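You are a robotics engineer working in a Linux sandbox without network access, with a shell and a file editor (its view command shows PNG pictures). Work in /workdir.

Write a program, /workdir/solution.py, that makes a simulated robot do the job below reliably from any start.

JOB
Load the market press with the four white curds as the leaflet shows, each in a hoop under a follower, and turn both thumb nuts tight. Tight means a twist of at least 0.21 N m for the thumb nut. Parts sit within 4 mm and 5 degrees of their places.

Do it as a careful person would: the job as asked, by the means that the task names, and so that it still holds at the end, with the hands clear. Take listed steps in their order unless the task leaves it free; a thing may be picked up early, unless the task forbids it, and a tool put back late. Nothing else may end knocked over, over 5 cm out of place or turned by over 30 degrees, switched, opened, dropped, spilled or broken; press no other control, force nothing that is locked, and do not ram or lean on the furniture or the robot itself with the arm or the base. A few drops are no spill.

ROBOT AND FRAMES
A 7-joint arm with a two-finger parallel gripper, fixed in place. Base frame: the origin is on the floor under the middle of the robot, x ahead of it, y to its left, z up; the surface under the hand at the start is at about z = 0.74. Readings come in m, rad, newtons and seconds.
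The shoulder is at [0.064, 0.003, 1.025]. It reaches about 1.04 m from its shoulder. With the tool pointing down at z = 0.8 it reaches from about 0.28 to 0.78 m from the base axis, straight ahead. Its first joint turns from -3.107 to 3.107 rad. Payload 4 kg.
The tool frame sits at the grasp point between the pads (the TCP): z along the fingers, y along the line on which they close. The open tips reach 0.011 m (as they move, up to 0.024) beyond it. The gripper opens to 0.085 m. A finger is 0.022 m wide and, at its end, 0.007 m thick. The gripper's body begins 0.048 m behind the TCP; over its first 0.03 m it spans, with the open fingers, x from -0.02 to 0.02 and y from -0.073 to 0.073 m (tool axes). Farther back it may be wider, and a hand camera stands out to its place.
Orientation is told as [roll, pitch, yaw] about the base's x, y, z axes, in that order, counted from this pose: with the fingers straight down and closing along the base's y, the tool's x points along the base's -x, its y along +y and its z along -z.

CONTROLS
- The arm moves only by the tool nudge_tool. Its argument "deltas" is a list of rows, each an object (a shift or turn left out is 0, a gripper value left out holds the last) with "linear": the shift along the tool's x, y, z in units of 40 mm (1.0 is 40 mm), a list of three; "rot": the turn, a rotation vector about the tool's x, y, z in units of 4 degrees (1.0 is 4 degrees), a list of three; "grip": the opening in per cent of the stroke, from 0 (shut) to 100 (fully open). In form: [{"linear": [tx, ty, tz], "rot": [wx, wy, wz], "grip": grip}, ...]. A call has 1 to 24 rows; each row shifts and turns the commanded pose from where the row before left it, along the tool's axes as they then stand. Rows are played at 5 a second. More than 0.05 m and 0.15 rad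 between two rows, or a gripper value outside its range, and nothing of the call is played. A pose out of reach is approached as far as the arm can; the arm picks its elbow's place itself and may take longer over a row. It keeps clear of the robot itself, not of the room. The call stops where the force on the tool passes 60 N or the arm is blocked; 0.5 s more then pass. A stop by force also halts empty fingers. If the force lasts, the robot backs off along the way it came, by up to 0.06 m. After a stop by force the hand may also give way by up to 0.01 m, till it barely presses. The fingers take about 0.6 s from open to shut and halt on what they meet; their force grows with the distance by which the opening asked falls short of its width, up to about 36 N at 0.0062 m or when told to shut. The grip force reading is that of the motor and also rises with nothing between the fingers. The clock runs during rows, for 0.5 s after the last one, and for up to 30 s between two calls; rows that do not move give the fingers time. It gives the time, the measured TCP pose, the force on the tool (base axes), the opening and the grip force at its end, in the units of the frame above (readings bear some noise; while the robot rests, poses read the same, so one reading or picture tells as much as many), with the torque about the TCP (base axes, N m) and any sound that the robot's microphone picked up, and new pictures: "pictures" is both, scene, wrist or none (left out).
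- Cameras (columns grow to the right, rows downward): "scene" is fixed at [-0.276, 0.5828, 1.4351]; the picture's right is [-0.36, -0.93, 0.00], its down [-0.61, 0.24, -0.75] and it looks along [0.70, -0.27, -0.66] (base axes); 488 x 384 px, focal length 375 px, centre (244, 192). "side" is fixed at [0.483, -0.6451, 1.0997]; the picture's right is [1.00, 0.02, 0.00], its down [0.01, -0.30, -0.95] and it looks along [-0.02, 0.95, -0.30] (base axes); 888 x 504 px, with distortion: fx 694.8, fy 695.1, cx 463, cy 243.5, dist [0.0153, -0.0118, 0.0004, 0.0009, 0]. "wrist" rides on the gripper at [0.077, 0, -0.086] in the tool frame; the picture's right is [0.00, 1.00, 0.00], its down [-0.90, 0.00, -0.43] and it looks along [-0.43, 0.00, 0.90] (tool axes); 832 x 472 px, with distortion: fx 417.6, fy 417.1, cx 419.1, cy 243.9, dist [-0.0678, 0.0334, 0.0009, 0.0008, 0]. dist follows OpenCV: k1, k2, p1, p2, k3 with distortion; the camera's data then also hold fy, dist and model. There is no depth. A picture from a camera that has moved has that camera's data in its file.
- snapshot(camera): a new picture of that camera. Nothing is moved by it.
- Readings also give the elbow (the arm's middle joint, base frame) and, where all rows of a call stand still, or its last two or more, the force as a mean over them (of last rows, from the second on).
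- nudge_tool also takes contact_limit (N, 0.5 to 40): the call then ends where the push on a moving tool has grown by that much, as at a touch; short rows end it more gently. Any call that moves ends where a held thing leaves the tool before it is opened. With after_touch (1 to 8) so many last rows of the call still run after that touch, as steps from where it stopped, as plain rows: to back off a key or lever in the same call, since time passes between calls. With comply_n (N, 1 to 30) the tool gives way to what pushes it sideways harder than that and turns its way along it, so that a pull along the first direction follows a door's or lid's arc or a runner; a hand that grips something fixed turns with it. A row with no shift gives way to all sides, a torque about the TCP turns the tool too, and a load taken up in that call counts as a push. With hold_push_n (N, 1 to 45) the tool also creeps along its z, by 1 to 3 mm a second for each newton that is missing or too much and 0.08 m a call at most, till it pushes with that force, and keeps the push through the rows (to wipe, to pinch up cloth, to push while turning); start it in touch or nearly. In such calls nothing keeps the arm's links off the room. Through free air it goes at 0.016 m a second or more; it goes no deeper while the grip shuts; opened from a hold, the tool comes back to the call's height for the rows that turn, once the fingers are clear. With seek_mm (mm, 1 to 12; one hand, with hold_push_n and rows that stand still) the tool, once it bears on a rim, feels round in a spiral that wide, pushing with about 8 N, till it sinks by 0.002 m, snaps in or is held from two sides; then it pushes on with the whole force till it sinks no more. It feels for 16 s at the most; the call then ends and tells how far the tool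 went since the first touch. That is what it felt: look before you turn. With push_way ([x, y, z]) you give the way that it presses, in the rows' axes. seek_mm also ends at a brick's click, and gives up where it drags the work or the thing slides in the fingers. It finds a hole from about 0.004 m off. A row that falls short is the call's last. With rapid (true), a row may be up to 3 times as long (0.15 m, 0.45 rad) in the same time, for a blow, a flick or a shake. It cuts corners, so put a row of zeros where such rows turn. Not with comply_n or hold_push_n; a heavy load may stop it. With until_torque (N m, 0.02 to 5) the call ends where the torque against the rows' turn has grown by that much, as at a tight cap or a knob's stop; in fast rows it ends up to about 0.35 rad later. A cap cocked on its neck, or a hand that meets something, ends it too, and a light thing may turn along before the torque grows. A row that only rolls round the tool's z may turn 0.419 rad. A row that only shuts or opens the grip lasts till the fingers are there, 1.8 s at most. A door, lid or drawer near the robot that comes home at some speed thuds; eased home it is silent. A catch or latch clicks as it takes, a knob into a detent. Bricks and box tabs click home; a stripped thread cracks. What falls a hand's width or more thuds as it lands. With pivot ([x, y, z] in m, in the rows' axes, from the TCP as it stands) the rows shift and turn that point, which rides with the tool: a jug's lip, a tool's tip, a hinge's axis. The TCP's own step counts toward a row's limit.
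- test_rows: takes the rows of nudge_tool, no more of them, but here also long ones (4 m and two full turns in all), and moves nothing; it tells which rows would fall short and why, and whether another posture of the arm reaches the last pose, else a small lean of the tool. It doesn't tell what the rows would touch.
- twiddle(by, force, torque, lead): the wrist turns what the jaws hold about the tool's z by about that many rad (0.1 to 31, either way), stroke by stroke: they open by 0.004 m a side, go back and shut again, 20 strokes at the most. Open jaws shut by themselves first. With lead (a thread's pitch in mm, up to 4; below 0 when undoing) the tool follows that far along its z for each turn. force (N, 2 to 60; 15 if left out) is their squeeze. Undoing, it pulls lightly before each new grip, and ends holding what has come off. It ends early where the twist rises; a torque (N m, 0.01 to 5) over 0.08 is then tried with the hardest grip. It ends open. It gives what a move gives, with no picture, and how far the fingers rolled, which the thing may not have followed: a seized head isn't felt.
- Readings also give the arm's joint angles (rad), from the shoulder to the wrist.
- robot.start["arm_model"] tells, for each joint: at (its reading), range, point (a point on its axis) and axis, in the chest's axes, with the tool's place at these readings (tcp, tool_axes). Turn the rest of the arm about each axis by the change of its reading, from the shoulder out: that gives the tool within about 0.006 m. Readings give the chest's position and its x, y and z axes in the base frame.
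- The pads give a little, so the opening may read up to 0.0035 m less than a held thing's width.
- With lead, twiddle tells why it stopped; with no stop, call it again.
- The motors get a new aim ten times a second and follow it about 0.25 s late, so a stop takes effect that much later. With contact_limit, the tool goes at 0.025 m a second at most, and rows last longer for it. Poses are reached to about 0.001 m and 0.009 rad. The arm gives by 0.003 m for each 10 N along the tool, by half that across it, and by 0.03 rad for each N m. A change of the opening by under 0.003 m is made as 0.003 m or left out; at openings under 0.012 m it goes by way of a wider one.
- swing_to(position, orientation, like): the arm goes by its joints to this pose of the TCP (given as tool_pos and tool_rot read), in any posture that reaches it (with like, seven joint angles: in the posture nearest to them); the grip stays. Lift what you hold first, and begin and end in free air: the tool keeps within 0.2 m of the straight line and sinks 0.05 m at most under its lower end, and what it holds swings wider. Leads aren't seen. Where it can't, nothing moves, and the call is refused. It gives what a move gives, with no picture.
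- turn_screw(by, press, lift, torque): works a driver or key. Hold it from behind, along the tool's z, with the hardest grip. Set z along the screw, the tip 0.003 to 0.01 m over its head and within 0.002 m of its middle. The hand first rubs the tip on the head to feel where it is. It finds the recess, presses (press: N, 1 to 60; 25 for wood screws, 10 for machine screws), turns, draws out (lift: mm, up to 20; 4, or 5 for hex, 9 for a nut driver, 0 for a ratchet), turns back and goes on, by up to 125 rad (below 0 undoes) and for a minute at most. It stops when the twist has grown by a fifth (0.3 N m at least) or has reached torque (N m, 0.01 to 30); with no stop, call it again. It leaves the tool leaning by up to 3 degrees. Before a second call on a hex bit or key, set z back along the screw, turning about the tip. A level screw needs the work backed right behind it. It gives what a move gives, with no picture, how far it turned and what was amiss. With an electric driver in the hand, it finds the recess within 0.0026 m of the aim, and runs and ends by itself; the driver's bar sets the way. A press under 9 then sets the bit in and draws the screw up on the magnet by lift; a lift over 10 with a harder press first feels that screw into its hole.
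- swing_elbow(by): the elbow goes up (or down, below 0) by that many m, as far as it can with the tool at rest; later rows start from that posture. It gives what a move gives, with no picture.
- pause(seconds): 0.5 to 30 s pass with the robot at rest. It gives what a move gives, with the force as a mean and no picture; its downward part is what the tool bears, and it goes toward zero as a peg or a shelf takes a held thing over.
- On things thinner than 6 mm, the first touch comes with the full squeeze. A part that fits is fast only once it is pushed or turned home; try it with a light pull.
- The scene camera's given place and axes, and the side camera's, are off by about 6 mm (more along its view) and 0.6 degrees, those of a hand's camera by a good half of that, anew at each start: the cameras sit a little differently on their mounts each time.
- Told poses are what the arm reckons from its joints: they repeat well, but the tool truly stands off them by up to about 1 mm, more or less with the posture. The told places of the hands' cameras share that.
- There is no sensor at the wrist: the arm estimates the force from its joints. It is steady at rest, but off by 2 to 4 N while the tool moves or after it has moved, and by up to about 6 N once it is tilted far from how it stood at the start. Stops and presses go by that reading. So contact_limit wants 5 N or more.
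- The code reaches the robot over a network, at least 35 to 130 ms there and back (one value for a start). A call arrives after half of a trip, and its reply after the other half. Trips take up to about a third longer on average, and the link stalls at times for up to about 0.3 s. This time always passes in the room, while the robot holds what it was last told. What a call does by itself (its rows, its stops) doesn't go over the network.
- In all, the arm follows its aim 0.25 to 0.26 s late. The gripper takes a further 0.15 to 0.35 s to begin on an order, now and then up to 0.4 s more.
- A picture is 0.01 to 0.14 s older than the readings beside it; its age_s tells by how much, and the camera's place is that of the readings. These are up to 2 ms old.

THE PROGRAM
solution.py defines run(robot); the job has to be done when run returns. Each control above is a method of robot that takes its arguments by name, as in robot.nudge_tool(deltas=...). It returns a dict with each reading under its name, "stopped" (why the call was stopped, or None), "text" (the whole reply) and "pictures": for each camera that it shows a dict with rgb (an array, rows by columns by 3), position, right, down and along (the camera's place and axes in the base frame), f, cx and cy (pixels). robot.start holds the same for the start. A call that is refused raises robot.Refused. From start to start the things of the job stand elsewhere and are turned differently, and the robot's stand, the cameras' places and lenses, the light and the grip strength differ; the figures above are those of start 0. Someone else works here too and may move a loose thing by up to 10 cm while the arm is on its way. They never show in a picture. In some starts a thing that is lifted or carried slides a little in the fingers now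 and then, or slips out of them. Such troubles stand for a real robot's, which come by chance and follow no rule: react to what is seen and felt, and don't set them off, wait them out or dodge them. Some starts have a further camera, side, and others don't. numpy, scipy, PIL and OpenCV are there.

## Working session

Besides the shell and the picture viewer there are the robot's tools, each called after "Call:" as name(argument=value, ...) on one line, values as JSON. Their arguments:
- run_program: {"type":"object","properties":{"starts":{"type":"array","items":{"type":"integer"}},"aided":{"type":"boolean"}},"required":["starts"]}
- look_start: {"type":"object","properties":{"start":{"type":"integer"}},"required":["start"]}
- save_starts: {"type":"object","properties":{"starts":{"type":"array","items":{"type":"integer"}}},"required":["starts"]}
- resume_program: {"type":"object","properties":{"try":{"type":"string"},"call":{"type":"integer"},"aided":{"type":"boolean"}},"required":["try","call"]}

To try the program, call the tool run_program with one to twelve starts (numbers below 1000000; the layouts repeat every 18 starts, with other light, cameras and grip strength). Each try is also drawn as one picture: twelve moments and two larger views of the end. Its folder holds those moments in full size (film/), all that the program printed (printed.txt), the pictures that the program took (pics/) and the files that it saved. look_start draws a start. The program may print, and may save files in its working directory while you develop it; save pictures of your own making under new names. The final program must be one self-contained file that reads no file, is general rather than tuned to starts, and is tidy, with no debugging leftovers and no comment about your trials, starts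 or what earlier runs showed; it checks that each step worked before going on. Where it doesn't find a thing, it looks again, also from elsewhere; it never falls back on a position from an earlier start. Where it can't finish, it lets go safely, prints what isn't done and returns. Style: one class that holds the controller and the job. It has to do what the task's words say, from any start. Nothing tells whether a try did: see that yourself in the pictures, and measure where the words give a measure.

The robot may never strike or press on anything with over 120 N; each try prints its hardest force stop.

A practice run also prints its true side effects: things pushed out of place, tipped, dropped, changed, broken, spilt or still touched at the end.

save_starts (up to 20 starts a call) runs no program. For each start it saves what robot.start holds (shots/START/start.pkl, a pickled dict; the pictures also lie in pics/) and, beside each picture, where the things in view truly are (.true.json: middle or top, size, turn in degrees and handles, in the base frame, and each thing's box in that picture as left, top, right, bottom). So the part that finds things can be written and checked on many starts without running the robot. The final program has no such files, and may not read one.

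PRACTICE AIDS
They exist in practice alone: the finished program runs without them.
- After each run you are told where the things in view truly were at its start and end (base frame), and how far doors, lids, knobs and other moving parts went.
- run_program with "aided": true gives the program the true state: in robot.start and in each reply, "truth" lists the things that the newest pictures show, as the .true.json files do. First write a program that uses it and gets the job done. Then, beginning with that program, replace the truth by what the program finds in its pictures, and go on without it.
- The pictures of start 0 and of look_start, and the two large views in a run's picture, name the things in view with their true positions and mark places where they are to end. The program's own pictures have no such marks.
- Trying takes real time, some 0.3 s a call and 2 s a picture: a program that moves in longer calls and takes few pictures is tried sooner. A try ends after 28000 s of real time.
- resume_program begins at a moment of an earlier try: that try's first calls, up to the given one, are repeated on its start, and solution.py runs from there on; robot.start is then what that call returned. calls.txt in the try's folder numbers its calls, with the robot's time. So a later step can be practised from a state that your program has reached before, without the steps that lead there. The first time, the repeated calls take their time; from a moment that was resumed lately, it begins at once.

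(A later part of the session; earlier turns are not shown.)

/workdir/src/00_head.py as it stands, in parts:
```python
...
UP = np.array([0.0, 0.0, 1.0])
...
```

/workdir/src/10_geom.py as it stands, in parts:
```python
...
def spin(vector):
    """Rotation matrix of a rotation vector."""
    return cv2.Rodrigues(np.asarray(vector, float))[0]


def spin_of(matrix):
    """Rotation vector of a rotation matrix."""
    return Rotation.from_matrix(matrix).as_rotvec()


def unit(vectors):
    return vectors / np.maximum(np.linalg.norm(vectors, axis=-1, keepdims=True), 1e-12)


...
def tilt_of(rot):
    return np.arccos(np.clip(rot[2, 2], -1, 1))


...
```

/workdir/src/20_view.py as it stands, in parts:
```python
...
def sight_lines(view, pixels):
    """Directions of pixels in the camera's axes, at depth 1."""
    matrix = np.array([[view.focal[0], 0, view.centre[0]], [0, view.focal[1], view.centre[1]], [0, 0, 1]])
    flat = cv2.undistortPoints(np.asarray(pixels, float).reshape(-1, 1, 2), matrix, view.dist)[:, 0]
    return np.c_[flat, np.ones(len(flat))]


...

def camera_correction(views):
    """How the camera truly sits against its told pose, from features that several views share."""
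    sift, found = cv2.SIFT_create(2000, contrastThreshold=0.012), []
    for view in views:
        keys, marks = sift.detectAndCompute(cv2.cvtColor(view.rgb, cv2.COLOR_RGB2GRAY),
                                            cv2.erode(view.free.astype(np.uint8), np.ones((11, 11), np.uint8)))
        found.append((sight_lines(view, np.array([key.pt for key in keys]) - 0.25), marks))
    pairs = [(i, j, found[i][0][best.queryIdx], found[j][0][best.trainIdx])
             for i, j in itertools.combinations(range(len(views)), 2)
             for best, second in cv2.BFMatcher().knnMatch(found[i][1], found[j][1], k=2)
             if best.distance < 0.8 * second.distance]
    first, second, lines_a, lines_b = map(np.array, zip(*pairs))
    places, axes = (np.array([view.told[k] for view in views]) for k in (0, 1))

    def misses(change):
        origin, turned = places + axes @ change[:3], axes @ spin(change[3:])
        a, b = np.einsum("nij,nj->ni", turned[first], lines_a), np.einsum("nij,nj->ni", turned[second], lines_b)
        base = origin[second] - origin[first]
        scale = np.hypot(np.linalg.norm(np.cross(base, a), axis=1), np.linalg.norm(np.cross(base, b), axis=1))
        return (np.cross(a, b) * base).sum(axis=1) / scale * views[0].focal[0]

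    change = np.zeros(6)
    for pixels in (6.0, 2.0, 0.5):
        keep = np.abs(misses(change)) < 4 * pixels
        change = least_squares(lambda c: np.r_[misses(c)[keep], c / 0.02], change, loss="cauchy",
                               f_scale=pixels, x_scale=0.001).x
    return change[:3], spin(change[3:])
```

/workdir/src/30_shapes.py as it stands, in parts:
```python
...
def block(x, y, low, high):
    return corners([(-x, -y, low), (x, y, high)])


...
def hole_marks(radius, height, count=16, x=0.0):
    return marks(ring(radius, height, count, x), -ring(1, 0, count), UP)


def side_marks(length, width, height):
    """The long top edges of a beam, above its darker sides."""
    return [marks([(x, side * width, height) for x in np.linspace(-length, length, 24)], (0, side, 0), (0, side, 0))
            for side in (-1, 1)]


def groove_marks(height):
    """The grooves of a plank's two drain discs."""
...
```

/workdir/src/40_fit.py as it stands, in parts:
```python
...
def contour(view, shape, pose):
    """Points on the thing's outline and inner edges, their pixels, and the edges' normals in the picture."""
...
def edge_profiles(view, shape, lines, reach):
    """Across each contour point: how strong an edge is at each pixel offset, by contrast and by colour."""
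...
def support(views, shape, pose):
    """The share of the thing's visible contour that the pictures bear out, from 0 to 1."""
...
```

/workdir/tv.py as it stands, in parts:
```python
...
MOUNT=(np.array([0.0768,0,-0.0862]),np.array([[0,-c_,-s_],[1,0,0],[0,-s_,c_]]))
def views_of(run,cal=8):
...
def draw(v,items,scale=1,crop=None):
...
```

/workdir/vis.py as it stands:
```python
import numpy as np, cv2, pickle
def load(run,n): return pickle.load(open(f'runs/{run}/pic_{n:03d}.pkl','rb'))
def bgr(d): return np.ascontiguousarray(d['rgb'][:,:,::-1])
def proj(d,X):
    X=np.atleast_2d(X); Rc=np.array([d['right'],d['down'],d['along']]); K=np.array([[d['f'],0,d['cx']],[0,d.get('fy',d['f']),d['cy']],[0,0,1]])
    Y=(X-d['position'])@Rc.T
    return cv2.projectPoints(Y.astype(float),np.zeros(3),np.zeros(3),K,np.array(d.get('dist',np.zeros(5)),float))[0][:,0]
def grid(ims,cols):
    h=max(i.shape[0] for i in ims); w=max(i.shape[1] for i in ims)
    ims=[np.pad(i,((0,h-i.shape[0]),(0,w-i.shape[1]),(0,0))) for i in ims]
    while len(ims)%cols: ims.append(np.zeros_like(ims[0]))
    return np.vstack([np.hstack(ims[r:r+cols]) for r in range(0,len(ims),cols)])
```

```bash
cd /workdir && cat > t_fit.py <<'EOF'
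from tv import *
SH={s.name:s for s in (PLANK,BAR,HOOP,CURD,FOLLOWER,NUT,STAND)}
SH['cheese hoop']=HOOP; SH['white curd']=CURD; SH['wooden follower']=FOLLOWER
def groups(V):
    out=[]
    for v in V[8:]:
        if out and out[-1][0]==v.tag: out[-1][1].append(v)
        else: out.append((v.tag,[v]))
    return out
if __name__=='__main__':
  rng=np.random.default_rng(0)
  for run in ['005_start3','005_start8','005_start12','005_start16']:
    V=views_of(run); ims=[]
    for t,vs in groups(V):
        sh=SH[t['name']]; c=np.array(t['centre'])
        if sh is PLANK: c=c-0.002*UP
        start=(c+rng.normal(0,0.003,3),spin(np.radians(t['yaw']+3)*UP))
        t0=time.time()
        p=fit(vs[:2],sh,start,[.01,.01,.005,.3,.3,.2],(12,12,8,8,5,3,3))
        dt=time.time()-t0
        print(run,t['name'],'err',(p[0]-c)*1000,'tilt %.1f/%d'%(np.degrees(tilt_of(p[1])),t['tilt']),'yaw %.1f/%d'%(np.degrees(np.arctan2(p[1][1,0],p[1][0,0])),t['yaw']),'sup %.2f'%support(vs[:2],sh,p),'%.2fs'%dt)
        ims.append(draw(vs[0],[(sh,p)],2,130))
    cv2.imwrite(f'v/fit_{run}.png',grid(ims,5))
EOF
python3 t_fit.py
```

```text
005_start3 wooden follower err [0.12 0.01 4.05] tilt 19.4/21 yaw -165.8/-169 sup 0.71 0.06s
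005_start3 cheese hoop err [-0.35 -0.45  3.98] tilt 0.4/0 yaw -87.2/-90 sup 0.97 0.06s
005_start3 pressing bar err [-0.99 -0.43  2.5 ] tilt 13.5/14 yaw 100.3/100 sup 0.84 0.08s
005_start3 wooden follower err [-0.94 -0.56  3.08] tilt 0.4/0 yaw -86.9/-90 sup 0.63 0.07s
005_start3 cheese hoop err [-0.59  0.16  2.88] tilt 18.6/19 yaw 81.9/78 sup 0.94 0.06s
005_start3 wooden follower err [-0.71  0.38  2.2 ] tilt 20.7/23 yaw 44.1/40 sup 0.61 0.06s
005_start3 white curd err [-1.88  0.7   2.08] tilt 24.2/25 yaw -24.9/-27 sup 0.88 0.06s
005_start3 drain plank err [-0.97  1.47 -0.23] tilt 0.4/0 yaw -175.5/-176 sup 0.86 0.06s
005_start3 white curd err [-0.37  1.59  4.15] tilt 0.1/0 yaw 11.0/8 sup 0.81 0.07s
005_start3 drain plank err [-1.88  1.06  0.09] tilt 0.1/0 yaw 4.6/5 sup 0.86 0.08s
005_start8 cheese hoop err [-1.  -0.3 -0.7] tilt 0.3/0 yaw 96.0/93 sup 0.85 0.06s
005_start8 pressing bar err [-0.97 -1.16 -1.88] tilt 1.8/0 yaw -49.2/-49 sup 0.89 0.06s
005_start8 wooden follower err [-0.93 -1.26 -0.44] tilt 0.8/0 yaw 45.1/42 sup 0.53 0.06s
005_start8 wooden follower err [-0.4  -1.65 -1.76] tilt 24.5/25 yaw -147.7/-149 sup 0.71 0.06s
005_start8 white curd err [-0.5  -0.37 -0.64] tilt 20.8/22 yaw -99.4/-105 sup 0.80 0.06s
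005_start8 white curd err [-2.83 -1.58 -2.44] tilt 15.5/21 yaw 61.3/58 sup 0.70 0.06s
005_start8 white curd err [-2.16 -0.5  -1.24] tilt 4.5/0 yaw -41.9/-45 sup 0.55 0.06s
005_start8 drain plank err [-0.66 -0.72 -4.19] tilt 0.5/0 yaw 45.0/45 sup 0.93 0.06s
005_start8 drain plank err [-0.19 -0.39 -4.28] tilt 0.4/0 yaw 47.5/47 sup 0.75 0.06s
005_start8 white curd err [-1.17 -0.15 -0.81] tilt 15.0/18 yaw 67.2/63 sup 0.68 0.06s
005_start12 pressing bar err [-0.11  0.79  0.99] tilt 2.0/0 yaw -91.0/-91 sup 0.91 0.06s
005_start12 cheese hoop err [-0.4  -0.15  0.25] tilt 0.1/0 yaw -87.7/-91 sup 0.90 0.09s
005_start12 wooden follower err [0.29 0.67 0.85] tilt 0.4/0 yaw -87.4/-91 sup 0.53 0.08s
005_start12 white curd err [-0.38  0.24  0.98] tilt 2.9/0 yaw -88.9/-93 sup 0.71 0.06s
005_start12 drain plank err [-0.44  0.36 -2.64] tilt 0.4/0 yaw -3.0/-3 sup 0.91 0.06s
005_start12 drain plank err [ 0.01  0.67 -2.95] tilt 0.7/0 yaw -3.1/-3 sup 0.85 0.06s
005_start16 pressing bar err [-0.9  -2.58  4.72] tilt 7.3/0 yaw -90.0/-90 sup 0.80 0.06s
005_start16 cheese hoop err [-0.06 -2.13  6.29] tilt 0.4/0 yaw -84.5/-87 sup 0.95 0.06s
005_start16 cheese hoop err [-0.52 -2.61  5.65] tilt 13.7/13 yaw 155.1/151 sup 0.93 0.06s
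005_start16 wooden follower err [-0.06 -1.57  6.24] tilt 6.1/0 yaw -86.6/-90 sup 0.65 0.06s
005_start16 white curd err [-2.46  1.05  4.12] tilt 22.9/24 yaw 127.4/128 sup 0.87 0.07s
005_start16 white curd err [-1.56  0.96  6.41] tilt 0.1/0 yaw -85.6/-90 sup 0.78 0.06s
005_start16 drain plank err [-1.31  1.63  2.63] tilt 0.3/0 yaw 174.5/175 sup 0.76 0.06s
005_start16 drain plank err [-1.43  2.58  1.83] tilt 0.5/0 yaw -0.1/0 sup 0.84 0.06s
005_start16 white curd err [-1.91  1.47  1.39] tilt 6.2/90 yaw -91.4/-96 sup 0.46 0.06s
```

```bash
cd /workdir && cat > t_cal.py <<'EOF'
from tv import *
def matches(views,pairs_ij):
    sift, found = cv2.SIFT_create(2000, contrastThreshold=0.012), []
    for view in views:
        keys, marks = sift.detectAndCompute(cv2.cvtColor(view.rgb, cv2.COLOR_RGB2GRAY), cv2.erode(view.free.astype(np.uint8), np.ones((11, 11), np.uint8)))
        found.append((sight_lines(view, np.array([key.pt for key in keys]) - 0.25), marks))
    out={}
    for i,j in pairs_ij:
        m=[(found[i][0][b.queryIdx],found[j][0][b.trainIdx]) for b,s in cv2.BFMatcher().knnMatch(found[i][1],found[j][1],k=2) if b.distance<0.8*s.distance]
        out[i,j]=np.array(m)
    return out
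def tri(va,vb,m):
    a=unit(m[:,0]@va.pose[1].T); b=unit(m[:,1]@vb.pose[1].T); d=vb.pose[0]-va.pose[0]
    ab=(a*b).sum(1); s=((a@d)-ab*(b@d))/(1-ab**2); t=(ab*(a@d)-(b@d))/(1-ab**2)
    P=va.pose[0]+a*s[:,None]; Q=vb.pose[0]+b*t[:,None]
    n=unit(np.cross(a,b))
    return (P+Q)/2,((P-Q)*n).sum(1)
if __name__=='__main__':
  for run in ['005_start3','005_start8','005_start12','005_start16']:
    V=views_of(run); fix=pickle.load(open(f'runs/{run}/cal.pkl','rb'))
    print(run,fix[0]*1000,spin_of(fix[1])*1000,V[0].focal,V[0].centre,V[0].dist)
    prs=[(0,1),(1,2),(2,3),(4,5),(5,6),(6,7),(4,6),(5,7),(4,7)]+[(k,k+1) for k in range(8,len(V)-1) if V[k].tag==V[k+1].tag and abs(V[k].tool[0][2]-V[k+1].tool[0][2])<0.01][:6]
    M=matches(V,prs)
    for (i,j),m in M.items():
        P,e=tri(V[i],V[j],m); ok=(np.abs(e)<0.002)&(np.abs(P[:,2]-0.74)<0.0075)
        print('  ',i,j,ok.sum(),'z',np.percentile(P[ok,2]*1000,[25,50,75]) if ok.sum() else None,'gap %.2f'%np.median(e[ok]*1000))
EOF
python3 t_cal.py
```

```text
005_start3 [ 1.58 -1.26 -5.22] [ 2.68  5.02 -1.72] [417.6 417.1] [419.1 243.9] [-0.07  0.03  0.    0.    0.  ]
   0 1 27 z [743.44 743.84 744.54] gap 0.17
   1 2 30 z [744.44 744.98 745.65] gap -0.23
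   2 3 36 z [743.13 744.28 745.04] gap -0.16
   4 5 48 z [742.43 743.01 743.55] gap 0.70
   5 6 80 z [741.52 743.79 745.64] gap 0.01
   6 7 53 z [740.26 741.54 742.97] gap 0.25
   4 6 27 z [743.55 744.72 745.59] gap 0.79
   5 7 40 z [739.41 742.52 744.18] gap -0.17
   4 7 30 z [743.09 744.78 746.38] gap -0.17
   8 9 8 z [743.81 744.3  744.75] gap 0.24
   11 12 25 z [743.19 743.98 744.62] gap 0.12
   14 15 43 z [743.97 744.86 745.67] gap -0.47
   17 18 22 z [744.07 744.46 745.04] gap 0.09
   20 21 55 z [740.91 742.1  743.31] gap 0.14
   23 24 34 z [741.79 742.31 743.56] gap 0.06
005_start8 [ 1.07 -1.06  0.01] [-5.45  0.17  4.16] [417.6 417.1] [419.1 243.9] [-0.07  0.03  0.    0.    0.  ]
   0 1 59 z [737.01 737.44 738.06] gap 0.15
   1 2 80 z [738.05 738.86 739.61] gap -0.07
   2 3 73 z [737.59 737.99 738.47] gap 0.00
   4 5 101 z [737.34 738.12 738.92] gap -0.07
   5 6 156 z [738.01 739.85 741.68] gap -0.19
   6 7 104 z [737.72 738.74 739.82] gap 0.28
   4 6 52 z [738.17 739.16 740.55] gap 0.20
   5 7 65 z [738.   739.   740.27] gap -0.07
   4 7 51 z [738.01 738.99 739.81] gap 0.05
   8 9 24 z [736.91 737.64 739.67] gap -0.12
   11 12 47 z [738.38 738.77 739.18] gap 0.17
   14 15 46 z [738.29 738.63 739.  ] gap 0.26
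   17 18 113 z [737.24 738.12 739.03] gap 0.03
   19 20 71 z [738.13 738.85 739.58] gap 0.05
   21 22 95 z [736.58 737.54 738.16] gap 0.37
005_start12 [ 1.28 -3.08  4.89] [-6.98 -2.16  1.08] [417.6 417.1] [419.1 243.9] [-0.07  0.03  0.    0.    0.  ]
   0 1 86 z [739.63 740.71 741.54] gap 0.13
   1 2 43 z [740.3  740.72 741.78] gap -0.29
   2 3 12 z [740.54 741.59 742.3 ] gap -0.47
   4 5 101 z [740.32 741.14 741.63] gap -0.06
   5 6 107 z [738.59 740.67 742.52] gap -0.15
   6 7 144 z [739.46 740.53 741.57] gap -0.03
   4 6 80 z [740.79 741.71 742.69] gap 0.21
   5 7 77 z [739.45 740.73 741.98] gap -0.19
   4 7 75 z [738.73 740.34 741.97] gap -0.31
   8 9 96 z [741.85 742.82 743.59] gap 0.18
   11 12 43 z [739.22 740.1  741.15] gap 0.25
   14 15 88 z [739.93 740.68 741.55] gap 0.22
   17 18 120 z [737.98 739.11 740.31] gap -0.54
   19 20 98 z [738.17 738.91 739.75] gap -0.01
   22 23 193 z [737.15 737.85 738.44] gap 0.30
005_start16 [ 1.38  7.38 -6.09] [ 6.2  -5.28  1.88] [417.6 417.1] [419.1 243.9] [-0.07  0.03  0.    0.    0.  ]
   0 1 4 z [746.94 747.17 747.35] gap -0.05
   1 2 2 z [747.1  747.21 747.32] gap 1.17
   2 3 6 z [745.95 746.32 746.79] gap -0.59
   4 5 14 z [743.82 745.44 746.51] gap 0.17
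   5 6 12 z [744.17 745.91 746.31] gap -0.66
   6 7 0 z None gap nan
   4 6 1 z [747.31 747.31 747.31] gap -1.79
   5 7 5 z [742.68 745.36 747.14] gap 0.90
   4 7 6 z [742.64 745.76 746.56] gap -0.05
   8 9 12 z [745.77 746.27 746.86] gap 0.22
   11 12 27 z [745.69 746.21 746.83] gap 0.11
   14 15 66 z [744.39 745.4  746.05] gap -0.18
   17 18 19 z [745.64 746.07 747.  ] gap 0.29
   20 21 24 z [743.14 744.04 744.9 ] gap -0.46
   23 24 27 z [744.07 744.89 746.09] gap -0.32
numpy/_core/fromnumeric.py:3860: RuntimeWarning: Mean of empty slice.
  return _methods._mean(a, axis=axis, dtype=dtype,
numpy/_core/_methods.py:144: RuntimeWarning: invalid value encountered in scalar divide
  ret = ret.dtype.type(ret / rcount)
```

```bash
cd /workdir && python3 - <<'EOF'
import json
for s in range(0,18,3):
    for c in ['wrist','scene','side']:
        try: d=json.load(open(f'shots/{s}/pics/000_{c}.json'))
        except: continue
        print(s,c,{k:d[k] for k in d if k in('f','fy','cx','cy','dist')})
EOF
cat > t_ba.py <<'EOF'
from t_cal import *
from scipy.sparse import lil_matrix
def pix_matches(views,prs):
    sift, found = cv2.SIFT_create(2000, contrastThreshold=0.012), []
    for view in views:
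        keys, marks = sift.detectAndCompute(cv2.cvtColor(view.rgb, cv2.COLOR_RGB2GRAY), cv2.erode(view.free.astype(np.uint8), np.ones((11, 11), np.uint8)))
        found.append((np.array([key.pt for key in keys]) - 0.25, marks))
    out=[]
    for i,j in prs:
        out+=[(i,j,*found[i][0][b.queryIdx],*found[j][0][b.trainIdx]) for b,s in cv2.BFMatcher().knnMatch(found[i][1],found[j][1],k=2) if b.distance<0.8*s.distance]
    return np.array(out)
def undist(px,f,c,dist):
    xd=(px-c)/f; x=xd.copy()
    for _ in range(8):
        r=(x**2).sum(1,keepdims=True); g=1+r*(dist[0]+r*dist[1]); X,Y=x[:,:1],x[:,1:]
        t=np.c_[2*dist[2]*X*Y+dist[3]*(r+2*X*X),2*dist[3]*X*Y+dist[2]*(r+2*Y*Y)]
        x=(xd-t)/g
    return np.c_[x,np.ones(len(x))]
def model(V,M,c):
    i,j=M[:,0].astype(int),M[:,1].astype(int)
    P,A=(np.array([v.told[k] for v in V]) for k in (0,1))
    n=len(V); d=c[10:].reshape(n,6) if len(c)>10 else np.zeros((n,6))
    O=P+A@c[:3]+d[:,:3]; T=Rotation.from_rotvec(d[:,3:]).as_matrix()@A@spin(c[3:6])
    f=V[0].focal*(1+c[6]); ce=V[0].centre+c[7:9]*417; di=V[0].dist+[c[9],0,0,0,0]
    a=unit(np.einsum('nij,nj->ni',T[i],undist(M[:,2:4],f,ce,di))); b=unit(np.einsum('nij,nj->ni',T[j],undist(M[:,4:6],f,ce,di)))
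    base=O[j]-O[i]
    sc=np.hypot(np.linalg.norm(np.cross(base,a),axis=1),np.linalg.norm(np.cross(base,b),axis=1))
    epi=(np.cross(a,b)*base).sum(1)/sc*417
    ab=(a*b).sum(1); da,db=(a*base).sum(1),(b*base).sum(1); s=(da-ab*db)/(1-ab**2+1e-12)
    X=O[i]+a*s[:,None]; sens=np.sqrt(1-ab**2+1e-12)/np.maximum(s*np.abs(a[:,2]),0.01)*417/1.41
    return epi,X,sens
if __name__=='__main__':
  for run in ['005_start3','005_start8','005_start12','005_start16']:
    V=views_of(run); fix=pickle.load(open(f'runs/{run}/cal.pkl','rb'))
    fn=f'runs/{run}/matches.npy'
    if not os.path.exists(fn): np.save(fn,pix_matches(V,[(i,j) for i,j in itertools.combinations(range(len(V)),2) if 0.05<np.linalg.norm(V[i].pose[0]-V[j].pose[0])<0.45]))
    M=np.load(fn); c=np.r_[fix[0],spin_of(fix[1]),np.zeros(4)]
    epi,X,sens=model(V,M,c); keep=(np.abs(epi)<3)&(X[:,2]>0.7)&(X[:,2]<1.05); M=M[keep]
    M=M[np.random.default_rng(0).permutation(len(M))[:5000]]
    print(run,len(M),c*1000)
    for name,pri in [('pose',[.02]*6+[1e-6]*4),('pose+f',[.02]*7+[1e-6]*3),('all',[.02]*10)]:
        r=least_squares(lambda c:np.r_[model(V,M,c)[0],c/pri*0.3],c*(np.array(pri)>1e-3),loss='cauchy',f_scale=0.4,x_scale=0.001)
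        epi,X,sens=model(V,M,r.x); t=(np.abs(X[:,2]-0.742)<0.006)&(np.abs(epi)<1)
        print('  ',name,r.x*1000,'mad %.3f'%np.median(np.abs(epi)),'cost %.1f'%r.cost,'table',np.percentile(X[t,2]*1000,[25,50,75]))
EOF
python3 t_ba.py
```

```text
0 wrist {'f': 417.6, 'cx': 419.1, 'cy': 243.9, 'fy': 417.1, 'dist': [-0.0678, 0.0334, 0.0009, 0.0008, 0]}
0 scene {'f': 374.6, 'cx': 244.0, 'cy': 192.0}
0 side {'f': 694.8, 'cx': 463.0, 'cy': 243.5, 'fy': 695.1, 'dist': [0.0153, -0.0118, 0.0004, 0.0009, 0]}
3 wrist {'f': 417.6, 'cx': 419.1, 'cy': 243.9, 'fy': 417.1, 'dist': [-0.0678, 0.0334, 0.0009, 0.0008, 0]}
3 scene {'f': 407.8, 'cx': 244.0, 'cy': 192.0}
3 side {'f': 628.6, 'cx': 463.0, 'cy': 243.5, 'fy': 628.9, 'dist': [0.0153, -0.0118, 0.0004, 0.0009, 0]}
6 wrist {'f': 417.6, 'cx': 419.1, 'cy': 243.9, 'fy': 417.1, 'dist': [-0.0678, 0.0334, 0.0009, 0.0008, 0]}
6 scene {'f': 380.0, 'cx': 244.0, 'cy': 192.0}
6 side {'f': 694.8, 'cx': 463.0, 'cy': 243.5, 'fy': 695.1, 'dist': [0.0153, -0.0118, 0.0004, 0.0009, 0]}
9 wrist {'f': 417.6, 'cx': 419.1, 'cy': 243.9, 'fy': 417.1, 'dist': [-0.0678, 0.0334, 0.0009, 0.0008, 0]}
9 scene {'f': 527.5, 'cx': 244.0, 'cy': 192.0}
9 side {'f': 691.8, 'cx': 463.0, 'cy': 243.5, 'fy': 692.1, 'dist': [0.0153, -0.0118, 0.0004, 0.0009, 0]}
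12 wrist {'f': 417.6, 'cx': 419.1, 'cy': 243.9, 'fy': 417.1, 'dist': [-0.0678, 0.0334, 0.0009, 0.0008, 0]}
12 scene {'f': 422.5, 'cx': 244.0, 'cy': 192.0}
12 side {'f': 625.1, 'cx': 463.0, 'cy': 243.5, 'fy': 625.4, 'dist': [0.0153, -0.0118, 0.0004, 0.0009, 0]}
15 wrist {'f': 417.6, 'cx': 419.1, 'cy': 243.9, 'fy': 417.1, 'dist': [-0.0678, 0.0334, 0.0009, 0.0008, 0]}
15 scene {'f': 402.8, 'cx': 244.0, 'cy': 192.0}
15 side {'f': 658.4, 'cx': 463.0, 'cy': 243.5, 'fy': 658.7, 'dist': [0.0153, -0.0118, 0.0004, 0.0009, 0]}
005_start3 5000 [ 1.58 -1.26 -5.22  2.68  5.02 -1.72  0.    0.    0.    0.  ]
   pose [ 2.31 -2.48 -3.43  2.65  3.75 -2.21  0.    0.   -0.    0.  ] mad 0.350 cost 382.2 table [739.72 740.94 742.33]
   pose+f [ 2.27 -2.51 -3.64  2.67  3.82 -2.21  0.72  0.   -0.    0.  ] mad 0.349 cost 382.0 table [739.64 740.84 742.24]
   all [ 2.32 -2.93 -3.1   4.66  4.08 -2.25 -0.43  0.46 -2.68  1.42] mad 0.342 cost 379.3 table [739.3  740.51 741.95]
005_start8 5000 [ 1.07 -1.06  0.01 -5.45  0.17  4.16  0.    0.    0.    0.  ]
   pose [ 0.97 -0.6  -0.71 -4.87  0.23  4.36 -0.   -0.   -0.   -0.  ] mad 0.260 cost 288.3 table [738.58 739.55 740.63]
   pose+f [ 0.93 -0.51 -0.29 -4.78  0.3   4.38 -1.22 -0.   -0.   -0.  ] mad 0.261 cost 287.8 table [738.7  739.67 740.72]
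   all [ 0.76 -0.83  0.12 -3.77 -0.    4.37 -1.54 -0.76 -1.6  -0.4 ] mad 0.257 cost 286.8 table [738.56 739.47 740.51]
005_start12 5000 [ 1.28 -3.08  4.89 -6.98 -2.16  1.08  0.    0.    0.    0.  ]
   pose [ 1.67 -3.52  4.63 -7.48 -2.72  1.06 -0.   -0.   -0.   -0.  ] mad 0.282 cost 304.7 table [739.41 740.62 741.89]
   pose+f [ 1.67 -3.42  4.94 -7.39 -2.75  1.07 -1.02 -0.   -0.   -0.  ] mad 0.280 cost 304.2 table [739.55 740.75 742.  ]
   all [ 1.48 -3.69  5.35 -5.62 -3.37  1.05 -1.37 -1.22 -2.32 -0.11] mad 0.274 cost 301.2 table [739.34 740.54 741.76]
005_start16 5000 [ 1.38  7.38 -6.09  6.2  -5.28  1.88  0.    0.    0.    0.  ]
   pose [ 1.76  3.89 -2.55  5.63 -5.9   0.54  0.    0.   -0.    0.  ] mad 0.378 cost 395.8 table [740.08 741.32 742.68]
   pose+f [ 1.83  3.73 -3.21  5.63 -5.99  0.55  2.45  0.   -0.    0.  ] mad 0.377 cost 393.2 table [739.77 740.93 742.33]
   all [ 1.85  3.54 -3.14  6.8  -5.98  0.55  1.78  0.08 -1.49  1.63] mad 0.377 cost 391.4 table [739.58 740.78 742.16]
```

```bash
cd /workdir && cat > t_ba2.py <<'EOF'
from t_ba import *
def solve(V,M,free_views=False,plane=True,c=None):
    n=len(V); c=np.zeros(10+(6*n if free_views else 0)) if c is None else np.r_[c[:10],np.zeros(6*n if free_views else 0)]
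    pri=np.r_[[.02]*6,[1e-7]*4,([0.0004]*3+[0.001]*3)*n if free_views else []]
    for px,dz in ((6,0.02),(2,0.006),(0.7,0.004),(0.4,0.003)) if not free_views else ((0.7,0.004),(0.3,0.003)):
        epi,X,sens=model(V,M,c); keep=(np.abs(epi)<4*px)&(X[:,2]>0.7)&(X[:,2]<1.05)
        h=X[keep,2]; tab=keep&(np.abs(X[:,2]-0.74)<dz)
        if not plane or px>3: tab[:]=False
        if plane and px==2:
            zs=np.arange(0.73,0.752,0.001); top=zs[np.argmax([(np.abs(h-z)<0.002).sum() for z in zs])]; tab=keep&(np.abs(X[:,2]-top)<0.003)
        K=M[keep]; tb=tab[keep]
        def res(c):
            epi,X,sens=model(V,K,c); return np.r_[epi,((X[:,2]-0.74)*sens)[tb],c/pri*0.3*(3 if free_views else 1)]
        c=least_squares(res,c,loss='cauchy',f_scale=px,x_scale=0.001,max_nfev=12).x
    epi,X,sens=model(V,M,c); t=(np.abs(X[:,2]-0.742)<0.006)&(np.abs(epi)<1)
    print('   tool xyz',MOUNT[1]@c[:3]*1000,'rot',MOUNT[1]@c[3:6]*1000,'mad %.3f'%np.median(np.abs(epi[keep])),'table',np.percentile(X[t,2]*1000,[25,50,75]),keep.sum(),tab.sum())
    if free_views: d=c[10:].reshape(n,6); print('     per view sd',d.std(0)*1000)
    return c
if __name__=='__main__':
  for run in ['005_start3','005_start8','005_start12','005_start16']:
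    V=views_of(run); M=np.load(f'runs/{run}/matches.npy'); print(run)
    M8=pix_matches(V[:8],list(itertools.combinations(range(8),2)))
    solve(V[:8],M8,plane=False); c=solve(V[:8],M8); solve(V[:8],M8,True,c=c)
    epi,X,sens=model(V,M,c); M=M[(np.abs(epi)<3)&(X[:,2]>0.7)&(X[:,2]<1.05)]
    M=M[np.random.default_rng(0).permutation(len(M))[:4000]]
    c=solve(V,M); solve(V,M,True,c=c)
EOF
time python3 t_ba2.py
```

```text
005_start3
   tool xyz [ 3.23  1.56 -4.26] rot [-3.85  2.93 -3.72] mad 0.256 table [742.74 744.01 745.13] 1442 0
   tool xyz [ 3.81  1.86 -0.83] rot [-3.28  2.05 -3.43] mad 0.301 table [739.02 740.28 741.57] 1436 592
   tool xyz [ 4.    1.94 -1.21] rot [-1.79  2.34 -4.71] mad 0.183 table [739.15 740.1  741.19] 1389 622
     per view sd [0.04 0.28 0.16 0.1  0.97 0.2 ]
   tool xyz [ 3.93  2.29 -1.27] rot [-2.45  2.32 -3.55] mad 0.303 table [738.98 740.18 741.62] 3712 1777
   tool xyz [ 4.08  2.26 -1.22] rot [-2.18  3.06 -3.82] mad 0.216 table [739.3  740.1  741.15] 3549 1846
     per view sd [0.14 0.23 0.14 1.   0.65 0.31]
005_start8
   tool xyz [1.12 1.17 0.63] rot [-1.71 -5.81  3.68] mad 0.152 table [737.8  738.62 739.75] 2520 0
   tool xyz [ 0.66  1.14 -1.11] rot [-1.82 -4.52  3.72] mad 0.178 table [739.02 739.87 740.93] 2518 1374
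   tool xyz [ 0.99  1.23 -0.92] rot [-1.45 -4.7   3.97] mad 0.122 table [739.3  740.06 740.83] 2463 1393
     per view sd [0.05 0.04 0.13 0.49 0.53 0.3 ]
   tool xyz [ 0.72  1.13 -1.  ] rot [-1.78 -4.41  3.97] mad 0.238 table [739.11 740.07 741.07] 3839 2447
   tool xyz [ 0.86  1.05 -0.95] rot [-1.96 -4.24  4.25] mad 0.147 table [739.41 740.03 740.72] 3728 2628
     per view sd [0.06 0.14 0.3  0.79 0.45 0.37]
005_start12
   tool xyz [0.67 1.41 5.69] rot [ 1.68 -6.98  2.02] mad 0.180 table [739.88 741.   742.13] 2297 0
   tool xyz [0.86 1.58 6.39] rot [ 2.   -7.33  2.12] mad 0.191 table [739.13 740.23 741.34] 2299 1267
   tool xyz [0.7  1.47 6.3 ] rot [ 1.87 -6.82  1.95] mad 0.157 table [739.12 740.11 741.22] 2243 1280
     per view sd [0.08 0.06 0.12 0.31 0.22 0.25]
   tool xyz [1.21 1.79 6.18] rot [ 2.31 -7.66  2.15] mad 0.268 table [738.99 740.27 741.5 ] 3808 2320
   tool xyz [0.85 1.5  6.34] rot [ 1.81 -6.82  2.14] mad 0.175 table [739.27 740.12 741.01] 3692 2457
     per view sd [0.25 0.23 0.23 0.71 0.25 0.3 ]
005_start16
   tool xyz [-3.59  1.89 -7.62] rot [4.96 5.64 3.81] mad 0.285 table [745.37 746.55 747.39] 847 0
   tool xyz [-1.88  2.16 -2.07] rot [5.42 3.81 3.98] mad 0.317 table [739.17 740.31 741.78] 843 393
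   tool xyz [-1.99  1.47 -3.02] rot [4.97 7.05 3.86] mad 0.212 table [739.19 740.12 741.13] 800 398
     per view sd [0.34 0.05 0.07 1.57 1.23 0.27]
   tool xyz [-2.21  1.9  -2.96] rot [5.49 5.61 3.07] mad 0.353 table [739.12 740.33 741.76] 3687 1681
   tool xyz [-2.14  1.22 -3.39] rot [5.64 7.51 2.95] mad 0.231 table [739.34 740.15 741.19] 3493 1744
     per view sd [0.26 0.14 0.15 1.01 0.87 0.53]
real	1m22.431s
user	1m56.651s
sys	0m0.559s
```

```bash
cd /workdir && python3 - <<'EOF'
s=open('src/20_view.py').read()
i=s.index('def camera_correction')
s=s[:i]+'''def shared_features(views):
    """Features that show in two views: the views' numbers and the two lines of sight."""
    sift, found = cv2.SIFT_create(2000, contrastThreshold=0.012), []
    for view in views:
        keys, looks = sift.detectAndCompute(cv2.cvtColor(view.rgb, cv2.COLOR_RGB2GRAY),
                                            cv2.erode(view.free.astype(np.uint8), np.ones((11, 11), np.uint8)))
        found.append((unit(sight_lines(view, np.array([key.pt for key in keys]) - 0.25)), looks))
    pairs = [(i, j, found[i][0][best.queryIdx], found[j][0][best.trainIdx])
             for i, j in itertools.combinations(range(len(views)), 2)
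             for best, second in cv2.BFMatcher().knnMatch(found[i][1], found[j][1], k=2)
             if best.distance < 0.8 * second.distance]
    return map(np.array, zip(*pairs))


def camera_correction(views):
    """How the camera truly sits against its told pose.

    The lines of sight to a shared feature have to meet, and those to the wood grain have to meet
    on the table. Each view may also be off a little by itself.
    """
    first, second, lines_a, lines_b = shared_features(views)
    places, axes = (np.array([view.told[k] for view in views]) for k in (0, 1))
    spread = np.r_[[0.01] * 3, [0.015] * 3, ([0.0004] * 3 + [0.001] * 3) * len(views)]

    def meeting(change):
        own = change[6:].reshape(-1, 6)
        origin = places + axes @ change[:3] + own[:, :3]
        turned = Rotation.from_rotvec(own[:, 3:]).as_matrix() @ axes @ spin(change[3:6])
        a, b = np.einsum("nij,nj->ni", turned[first], lines_a), np.einsum("nij,nj->ni", turned[second], lines_b)
        base, normal = origin[second] - origin[first], np.cross(a, b)
        across_a, across_b, sine = np.cross(base, a), np.cross(base, b), np.linalg.norm(normal, axis=1) + 1e-9
        miss = (normal * base).sum(axis=1) / np.hypot(*np.linalg.norm([across_a, across_b], axis=2))
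        drop = (across_b * normal).sum(axis=1) / sine ** 2 * a[:, 2]
        return miss * views[0].focal[0], origin[first, 2] + drop, sine * views[0].focal[0] / (np.abs(drop) + 0.01) / 1.4

    def misses(change):
        miss, height, gain = meeting(change)
        return np.r_[miss[kept], ((height - TABLE) * gain)[on_table], 0.6 * change / spread]

    change = np.zeros(len(spread))
    for pixels in (6.0, 2.0, 0.7, 0.3):
        miss, height, _ = meeting(change)
        kept = (np.abs(miss) < 4 * pixels) & (np.abs(height - TABLE - 0.1) < 0.2)
        levels = TABLE + np.arange(-0.014, 0.015, 0.001) * (pixels > 1)
        crowds = np.array([(np.abs(height[kept] - level) < 0.002).sum() for level in levels])
        near = np.abs(height - levels[np.argmax(crowds)]) < 0.003
        on_table = kept & near & (pixels < 3)
        change = least_squares(misses, change, loss="cauchy", f_scale=pixels, x_scale=spread, max_nfev=10).x
    return change[:3], spin(change[3:6])
'''
open('src/20_view.py','w').write(s)
EOF
rm runs/*/cal.pkl; time python3 - <<'EOF'
import os; os.chdir('/workdir')
from tv import *
for run in ['005_start3','005_start8','005_start12','005_start16']:
    t=time.time(); V=views_of(run); fix=pickle.load(open(f'runs/{run}/cal.pkl','rb'))
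    print(MOUNT[1]@fix[0]*1000,MOUNT[1]@spin_of(fix[1])*1000,time.time()-t)
EOF
python3 t_fit.py
```

```text
[ 3.15  1.56 -4.48] [-2.64  3.52 -4.63] 3.871103286743164
[ 1.04  1.05 -1.02] [-1.86 -4.81  3.46] 4.316598653793335
[0.62 1.61 6.35] [ 2.09 -6.7   1.86] 3.9031031131744385
[-2.35  1.16 -3.28] [5.45 7.2  3.36] 3.15993070602417
005_start3 wooden follower err [-0.14  0.19  4.35] tilt 19.3/21 yaw -165.4/-169 sup 0.70 0.09s
005_start3 cheese hoop err [-0.53 -0.15  4.14] tilt 0.3/0 yaw -85.9/-90 sup 0.97 0.08s
005_start3 pressing bar err [-1.08 -0.09  3.01] tilt 13.5/14 yaw 100.4/100 sup 0.84 0.09s
005_start3 wooden follower err [-1.35 -0.12  3.01] tilt 1.1/0 yaw -86.7/-90 sup 0.64 0.08s
005_start3 cheese hoop err [-0.67  0.5   3.  ] tilt 18.5/19 yaw 81.8/78 sup 0.94 0.09s
005_start3 wooden follower err [-0.02  1.2   2.58] tilt 16.3/23 yaw 44.5/40 sup 0.67 0.08s
005_start3 white curd err [-1.67  0.96  2.4 ] tilt 24.1/25 yaw -24.6/-27 sup 0.86 0.09s
005_start3 drain plank err [-0.74  1.69  0.23] tilt 0.1/0 yaw -175.4/-176 sup 0.87 0.10s
005_start3 white curd err [-0.14  1.77  4.36] tilt 0.2/0 yaw 11.3/8 sup 0.81 0.09s
005_start3 drain plank err [-1.63  1.19  0.53] tilt 0.3/0 yaw 4.6/5 sup 0.86 0.10s
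005_start8 cheese hoop err [-0.99 -0.14  0.71] tilt 0.3/0 yaw 95.9/93 sup 0.85 0.07s
005_start8 pressing bar err [-0.88 -0.77 -0.27] tilt 1.7/0 yaw -49.2/-49 sup 0.89 0.07s
005_start8 wooden follower err [-0.88 -0.99  0.81] tilt 0.7/0 yaw 45.1/42 sup 0.53 0.09s
005_start8 wooden follower err [-0.21 -1.41 -0.47] tilt 24.5/25 yaw -143.8/-149 sup 0.70 0.07s
005_start8 white curd err [-0.43 -0.37  0.72] tilt 20.3/22 yaw -101.2/-105 sup 0.79 0.08s
005_start8 white curd err [-2.07 -1.5  -1.47] tilt 13.7/21 yaw 60.0/58 sup 0.73 0.07s
005_start8 white curd err [-1.81 -0.48  0.1 ] tilt 4.2/0 yaw -42.0/-45 sup 0.55 0.07s
005_start8 drain plank err [-0.49 -0.7  -2.75] tilt 0.5/0 yaw 45.1/45 sup 0.93 0.07s
005_start8 drain plank err [-0.3  -0.37 -2.83] tilt 0.4/0 yaw 47.6/47 sup 0.75 0.07s
005_start8 white curd err [-0.6  -0.26  0.45] tilt 16.4/18 yaw 67.4/63 sup 0.69 0.06s
005_start12 pressing bar err [-0.02  0.75  0.39] tilt 2.1/0 yaw -91.0/-91 sup 0.91 0.07s
005_start12 cheese hoop err [-0.31 -0.21 -0.4 ] tilt 0.1/0 yaw -87.5/-91 sup 0.90 0.06s
005_start12 wooden follower err [0.41 0.63 0.29] tilt 0.4/0 yaw -87.3/-91 sup 0.53 0.06s
005_start12 white curd err [-0.34  0.09  0.37] tilt 3.0/0 yaw -89.2/-93 sup 0.70 0.06s
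005_start12 drain plank err [-0.44  0.21 -3.23] tilt 0.4/0 yaw -3.0/-3 sup 0.92 0.08s
005_start12 drain plank err [ 0.08  0.47 -3.52] tilt 0.8/0 yaw -3.1/-3 sup 0.85 0.07s
005_start16 pressing bar err [ 0.   -0.52 -0.49] tilt 7.2/0 yaw -90.0/-90 sup 0.80 0.06s
005_start16 cheese hoop err [ 1.02 -0.21  0.89] tilt 0.4/0 yaw -84.1/-87 sup 0.95 0.06s
005_start16 cheese hoop err [ 0.99 -0.52  0.66] tilt 14.0/13 yaw 154.4/151 sup 0.93 0.07s
005_start16 wooden follower err [1.34 0.27 2.33] tilt 3.4/0 yaw -87.0/-90 sup 0.60 0.07s
005_start16 white curd err [-0.3   0.73 -1.07] tilt 23.9/24 yaw 127.6/128 sup 0.87 0.06s
005_start16 white curd err [0.5  0.17 1.09] tilt 0.2/0 yaw -85.1/-90 sup 0.79 0.06s
005_start16 drain plank err [ 0.55  0.45 -2.61] tilt 0.1/0 yaw 174.5/175 sup 0.76 0.08s
005_start16 drain plank err [ 0.63  0.83 -3.07] tilt 0.2/0 yaw -0.0/0 sup 0.84 0.08s
005_start16 white curd err [-0.19 -0.06 -2.78] tilt 5.5/90 yaw -91.6/-96 sup 0.47 0.06s
real	0m15.648s
user	0m27.587s
sys	0m0.655s
```

```bash
cd /workdir && cat > t_c2.py <<'EOF'
from tv import *
import tv,inspect
src=open('src/20_view.py').read(); src=src[src.index('def camera_correction'):]
src=src.replace("        change = least_squares","        print(pixels,np.round(levels[np.argmax(crowds)],3),crowds if pixels>1 else '',on_table.sum(),MOUNT[1]@change[:3]*1000)\n        change = least_squares")
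exec(src)
for run in sys.argv[1:]:
    V=views_of(run); fix=camera_correction(V[:8]); print(MOUNT[1]@fix[0]*1000)
EOF
python3 t_c2.py 005_start3
```

```text
6.0 0.742 [ 14  18  23  23  31  31  33  35  29  32  28  49  82 118 150 162 178 174 166 150 122  99  91  93  96 118 122 125 136] 0 [0. 0. 0.]
2.0 0.754 [10  7  4  6  5  6  6  4  4  4  5  5  6  5  2  6  4  7  8  7 10 14 14 16 17 15 22 23 28] 37 [ -0.72  -4.17 -23.93]
0.7 0.74  32 [ 1.61  0.39 -9.57]
0.3 0.74  38 [ 2.52  1.49 -8.01]
[ 3.37  1.71 -6.9 ]
```

```bash
cd /workdir && python3 - <<'EOF'
s=open('src/20_view.py').read()
i=s.index('    def misses(change):')
s=s[:i]+'''    def misses(change):
        miss, height, gain = meeting(change)
        return np.r_[miss[kept], ((height - TABLE) * gain)[on_table], 0.6 * change / spread]

    change = np.zeros(6 + 6 * len(views))
    for pixels, search, freedom in ((5.0, None, 0.1), (1.5, None, 0.1), (0.8, 0.016, 0.3), (0.6, 0.003, 1), (0.3, 0.0, 1)):
        spread = freedom * np.r_[[0.01] * 3, [0.05] * 3, ([0.0004] * 3 + [0.001] * 3) * len(views)]
        miss, height, _ = meeting(change)
        kept = (np.abs(miss) < 4 * pixels) & (np.abs(height - TABLE - 0.1) < 0.2)
        on_table = np.zeros(len(kept), bool)
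        if search is not None:
            levels = TABLE + np.linspace(-search, search, 33)[:, None]
            crowd, below = ((np.abs(height[kept] - levels + step) < 0.003).sum(axis=1) for step in (0, BOARD - TABLE))
            on_table = kept & (np.abs(height - levels[np.argmax(crowd - 2 * below)]) < 0.003)
        change = least_squares(misses, change, loss="soft_l1" if search else "cauchy", f_scale=pixels,
                               x_scale=spread, max_nfev=10).x
    return change[:3], spin(change[3:6])
'''
s=s.replace('''    spread = np.r_[[0.01] * 3, [0.015] * 3, ([0.0004] * 3 + [0.001] * 3) * len(views)]
''','')
open('src/20_view.py','w').write(s)
EOF
cat > t_c2.py <<'EOF'
from tv import *
src=open('src/20_view.py').read(); src=src[src.index('def camera_correction'):]
src=src.replace("        change = least_squares","        print(pixels,search and np.round(levels[np.argmax(crowd-2*below)]*1000),kept.sum(),on_table.sum(),MOUNT[1]@change[:3]*1000,MOUNT[1]@change[3:6]*1000)\n        change = least_squares")
exec(src)
for run in sys.argv[1:]:
    V=views_of(run); fix=camera_correction(V[:8]); print(MOUNT[1]@fix[0]*1000,MOUNT[1]@spin_of(fix[1])*1000)
EOF
rm runs/*/cal.pkl; python3 t_c2.py 005_start3 005_start8 005_start12 005_start16
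```

```text
5.0 None 2010 0 [0. 0. 0.] [0. 0. 0.]
1.5 None 1757 0 [ 1.99 -3.58 -5.69] [-13.32   5.87  -4.66]
0.8 [743.] 1642 670 [ 3.68  0.34 -3.2 ] [-4.9   2.54 -4.79]
0.6 [740.] 1597 674 [ 3.91  1.18 -1.07] [-3.26  2.42 -4.53]
0.3 0.0 1464 652 [ 3.96  1.42 -1.4 ] [-2.68  2.61 -4.76]
[ 4.08  1.91 -1.38] [-1.9   2.29 -4.6 ]
5.0 None 2894 0 [0. 0. 0.] [0. 0. 0.]
1.5 None 2689 0 [ 1.2  -1.52  0.19] [-6.92 -5.34  3.29]
0.8 [739.] 2605 1382 [1.16 0.77 0.49] [-2.45 -5.71  3.62]
0.6 [740.] 2568 1399 [ 1.04  1.1  -0.99] [-1.87 -5.15  3.88]
0.3 0.0 2449 1385 [ 1.06  1.13 -1.  ] [-1.66 -4.98  3.52]
[ 1.04  1.14 -1.04] [-1.69 -4.8   3.53]
5.0 None 2753 0 [0. 0. 0.] [0. 0. 0.]
1.5 None 2539 0 [0.43 3.05 4.23] [ 4.7  -6.14  2.62]
0.8 [741.] 2441 1280 [0.5  1.64 5.48] [ 2.13 -6.67  2.03]
0.6 [740.] 2399 1294 [0.54 1.54 6.46] [ 1.94 -6.7   2.06]
0.3 0.0 2260 1278 [0.63 1.53 6.34] [ 1.85 -6.58  2.08]
[0.69 1.47 6.35] [ 1.89 -6.71  1.86]
5.0 None 1281 0 [0. 0. 0.] [0. 0. 0.]
1.5 None 1099 0 [-2.95  0.89 -6.3 ] [3.27 4.06 3.55]
0.8 [749.] 1026 426 [-3.6   1.43 -7.72] [4.11 5.54 4.08]
0.6 [740.] 982 454 [-2.47  1.71 -2.34] [4.55 5.3  4.58]
0.3 0.0 880 437 [-2.31  1.3  -3.25] [4.32 6.07 4.05]
[-2.41  0.99 -3.28] [5.5  7.44 3.18]
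```

```bash
cd /workdir && python3 t_fit.py | cut -c5- | head -10 && python3 - <<'EOF'
import os; os.chdir('/workdir')
from t_fit import *
V=views_of('005_start12')
for t,vs in groups(V):
    if t['name']=='drain plank':
        c=np.array(t['centre'])-0.002*UP; st=(c,spin(np.radians(t['yaw'])*UP))
        print(len(vs))
        p=fit(vs[:2],PLANK,st,[.01,.01,.005,.3,.3,.2],(12,12,8,8,5,3,3))
        ims=[draw(v,[(PLANK,p)],3,450)[150:-150] for v in vs[:2]]
        cv2.imwrite('v/a.png',grid(ims,1)); break
EOF
```

```text
start3 wooden follower err [-0.06  0.38  1.17] tilt 18.1/21 yaw -166.1/-169 sup 0.68 0.07s
start3 cheese hoop err [-0.21  0.08  1.12] tilt 0.3/0 yaw -85.6/-90 sup 0.97 0.06s
start3 pressing bar err [-0.76  0.11  0.15] tilt 13.4/14 yaw 100.3/100 sup 0.84 0.07s
start3 wooden follower err [-0.46  0.25  1.69] tilt 1.3/0 yaw -86.5/-90 sup 0.62 0.06s
start3 cheese hoop err [-0.3   0.63 -0.01] tilt 18.6/19 yaw 82.0/78 sup 0.94 0.06s
start3 wooden follower err [ 0.5   1.46 -0.04] tilt 16.2/23 yaw 44.5/40 sup 0.68 0.06s
start3 white curd err [-1.09  0.57 -0.37] tilt 24.0/25 yaw -24.1/-27 sup 0.86 0.06s
start3 drain plank err [-0.27  1.25 -2.6 ] tilt 0.1/0 yaw -175.4/-176 sup 0.86 0.07s
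start3 white curd err [0.15 1.48 1.4 ] tilt 0.2/0 yaw 12.4/8 sup 0.81 0.06s
start3 drain plank err [-1.28  0.65 -2.33] tilt 0.5/0 yaw 4.6/5 sup 0.85 0.08s
3
```

View /workdir/v/a.png

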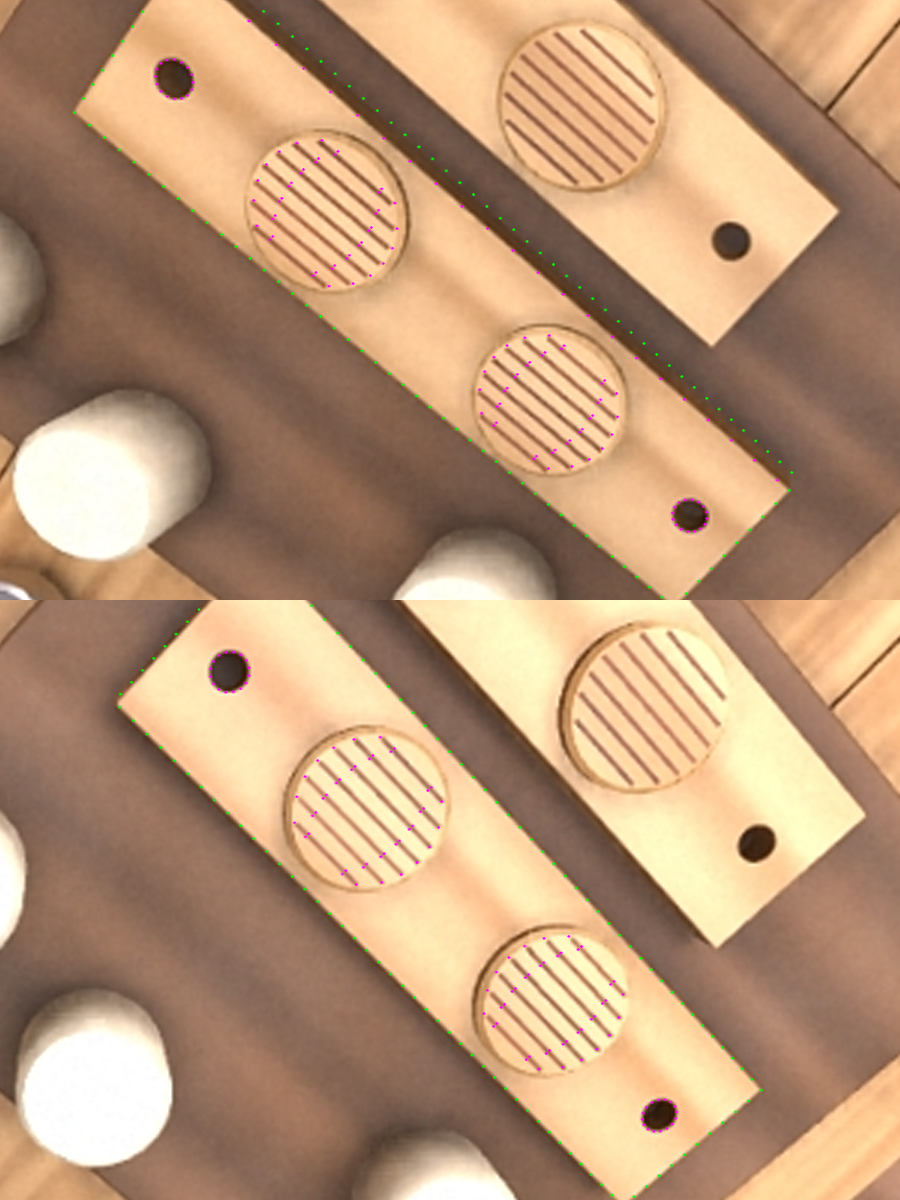

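```bash
cd /workdir && cat > t_pl.py <<'EOF'
from t_fit import *
import tv
def score(vs,sh,p):
    s=0
    for v in vs:
        L=contour(v,sh,p); c,st,fr=edge_profiles(v,sh,L,3); s+=np.sqrt(c[:,3]+0.1).sum()
    return s
for run in ['005_start3','005_start8','005_start12','005_start16']:
    V=views_of(run)
    for t,vs in groups(V):
        if t['name']!='drain plank': continue
        c=np.array(t['centre'])-0.004*UP; st=(c,spin(np.radians(t['yaw'])*UP))
        PLANK.pieces=[block(0.115,0.028,-0.006,0.006)]
        PLANK.marks=np.concatenate([hole_marks(0.0055, 0.006, x=x) for x in (-ROD, ROD)] + side_marks(0.11, 0.028, 0.006))
        p=fit(vs,PLANK,st,[.01,.01,.005,.3,.3,.2],(8,8,5,3,3,3))
        out=[]
        hs=np.arange(0.008,0.02,0.0005)
        for h in hs:
            PLANK.marks=np.concatenate(groove_marks(h)); out.append(score(vs,PLANK,p))
        out2=[]; ls=np.arange(-0.012,0.0,0.0005)
        for l in ls:
            PLANK.pieces=[block(0.115,0.028,l,0.006)]; out2.append(score(vs,PLANK,p))
        print(run,len(vs),'top z %.1f'%(p[0][2]*1000+6),'groove above top %.1f'%(hs[np.argmax(out)]*1000-6),'thick %.1f'%(6-ls[np.argmax(out2)]*1000))
EOF
python3 t_pl.py
```

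```text
005_start3 3 top z 763.6 groove above top 6.0 thick 6.5
005_start3 3 top z 764.0 groove above top 6.0 thick 6.5
005_start8 2 top z 763.0 groove above top 7.0 thick 12.5
005_start8 2 top z 763.1 groove above top 6.0 thick 6.5
005_start12 3 top z 763.0 groove above top 6.5 thick 6.5
005_start12 3 top z 763.3 groove above top 6.0 thick 6.5
005_start16 3 top z 763.4 groove above top 7.0 thick 6.5
005_start16 3 top z 762.5 groove above top 6.5 thick 6.5
```

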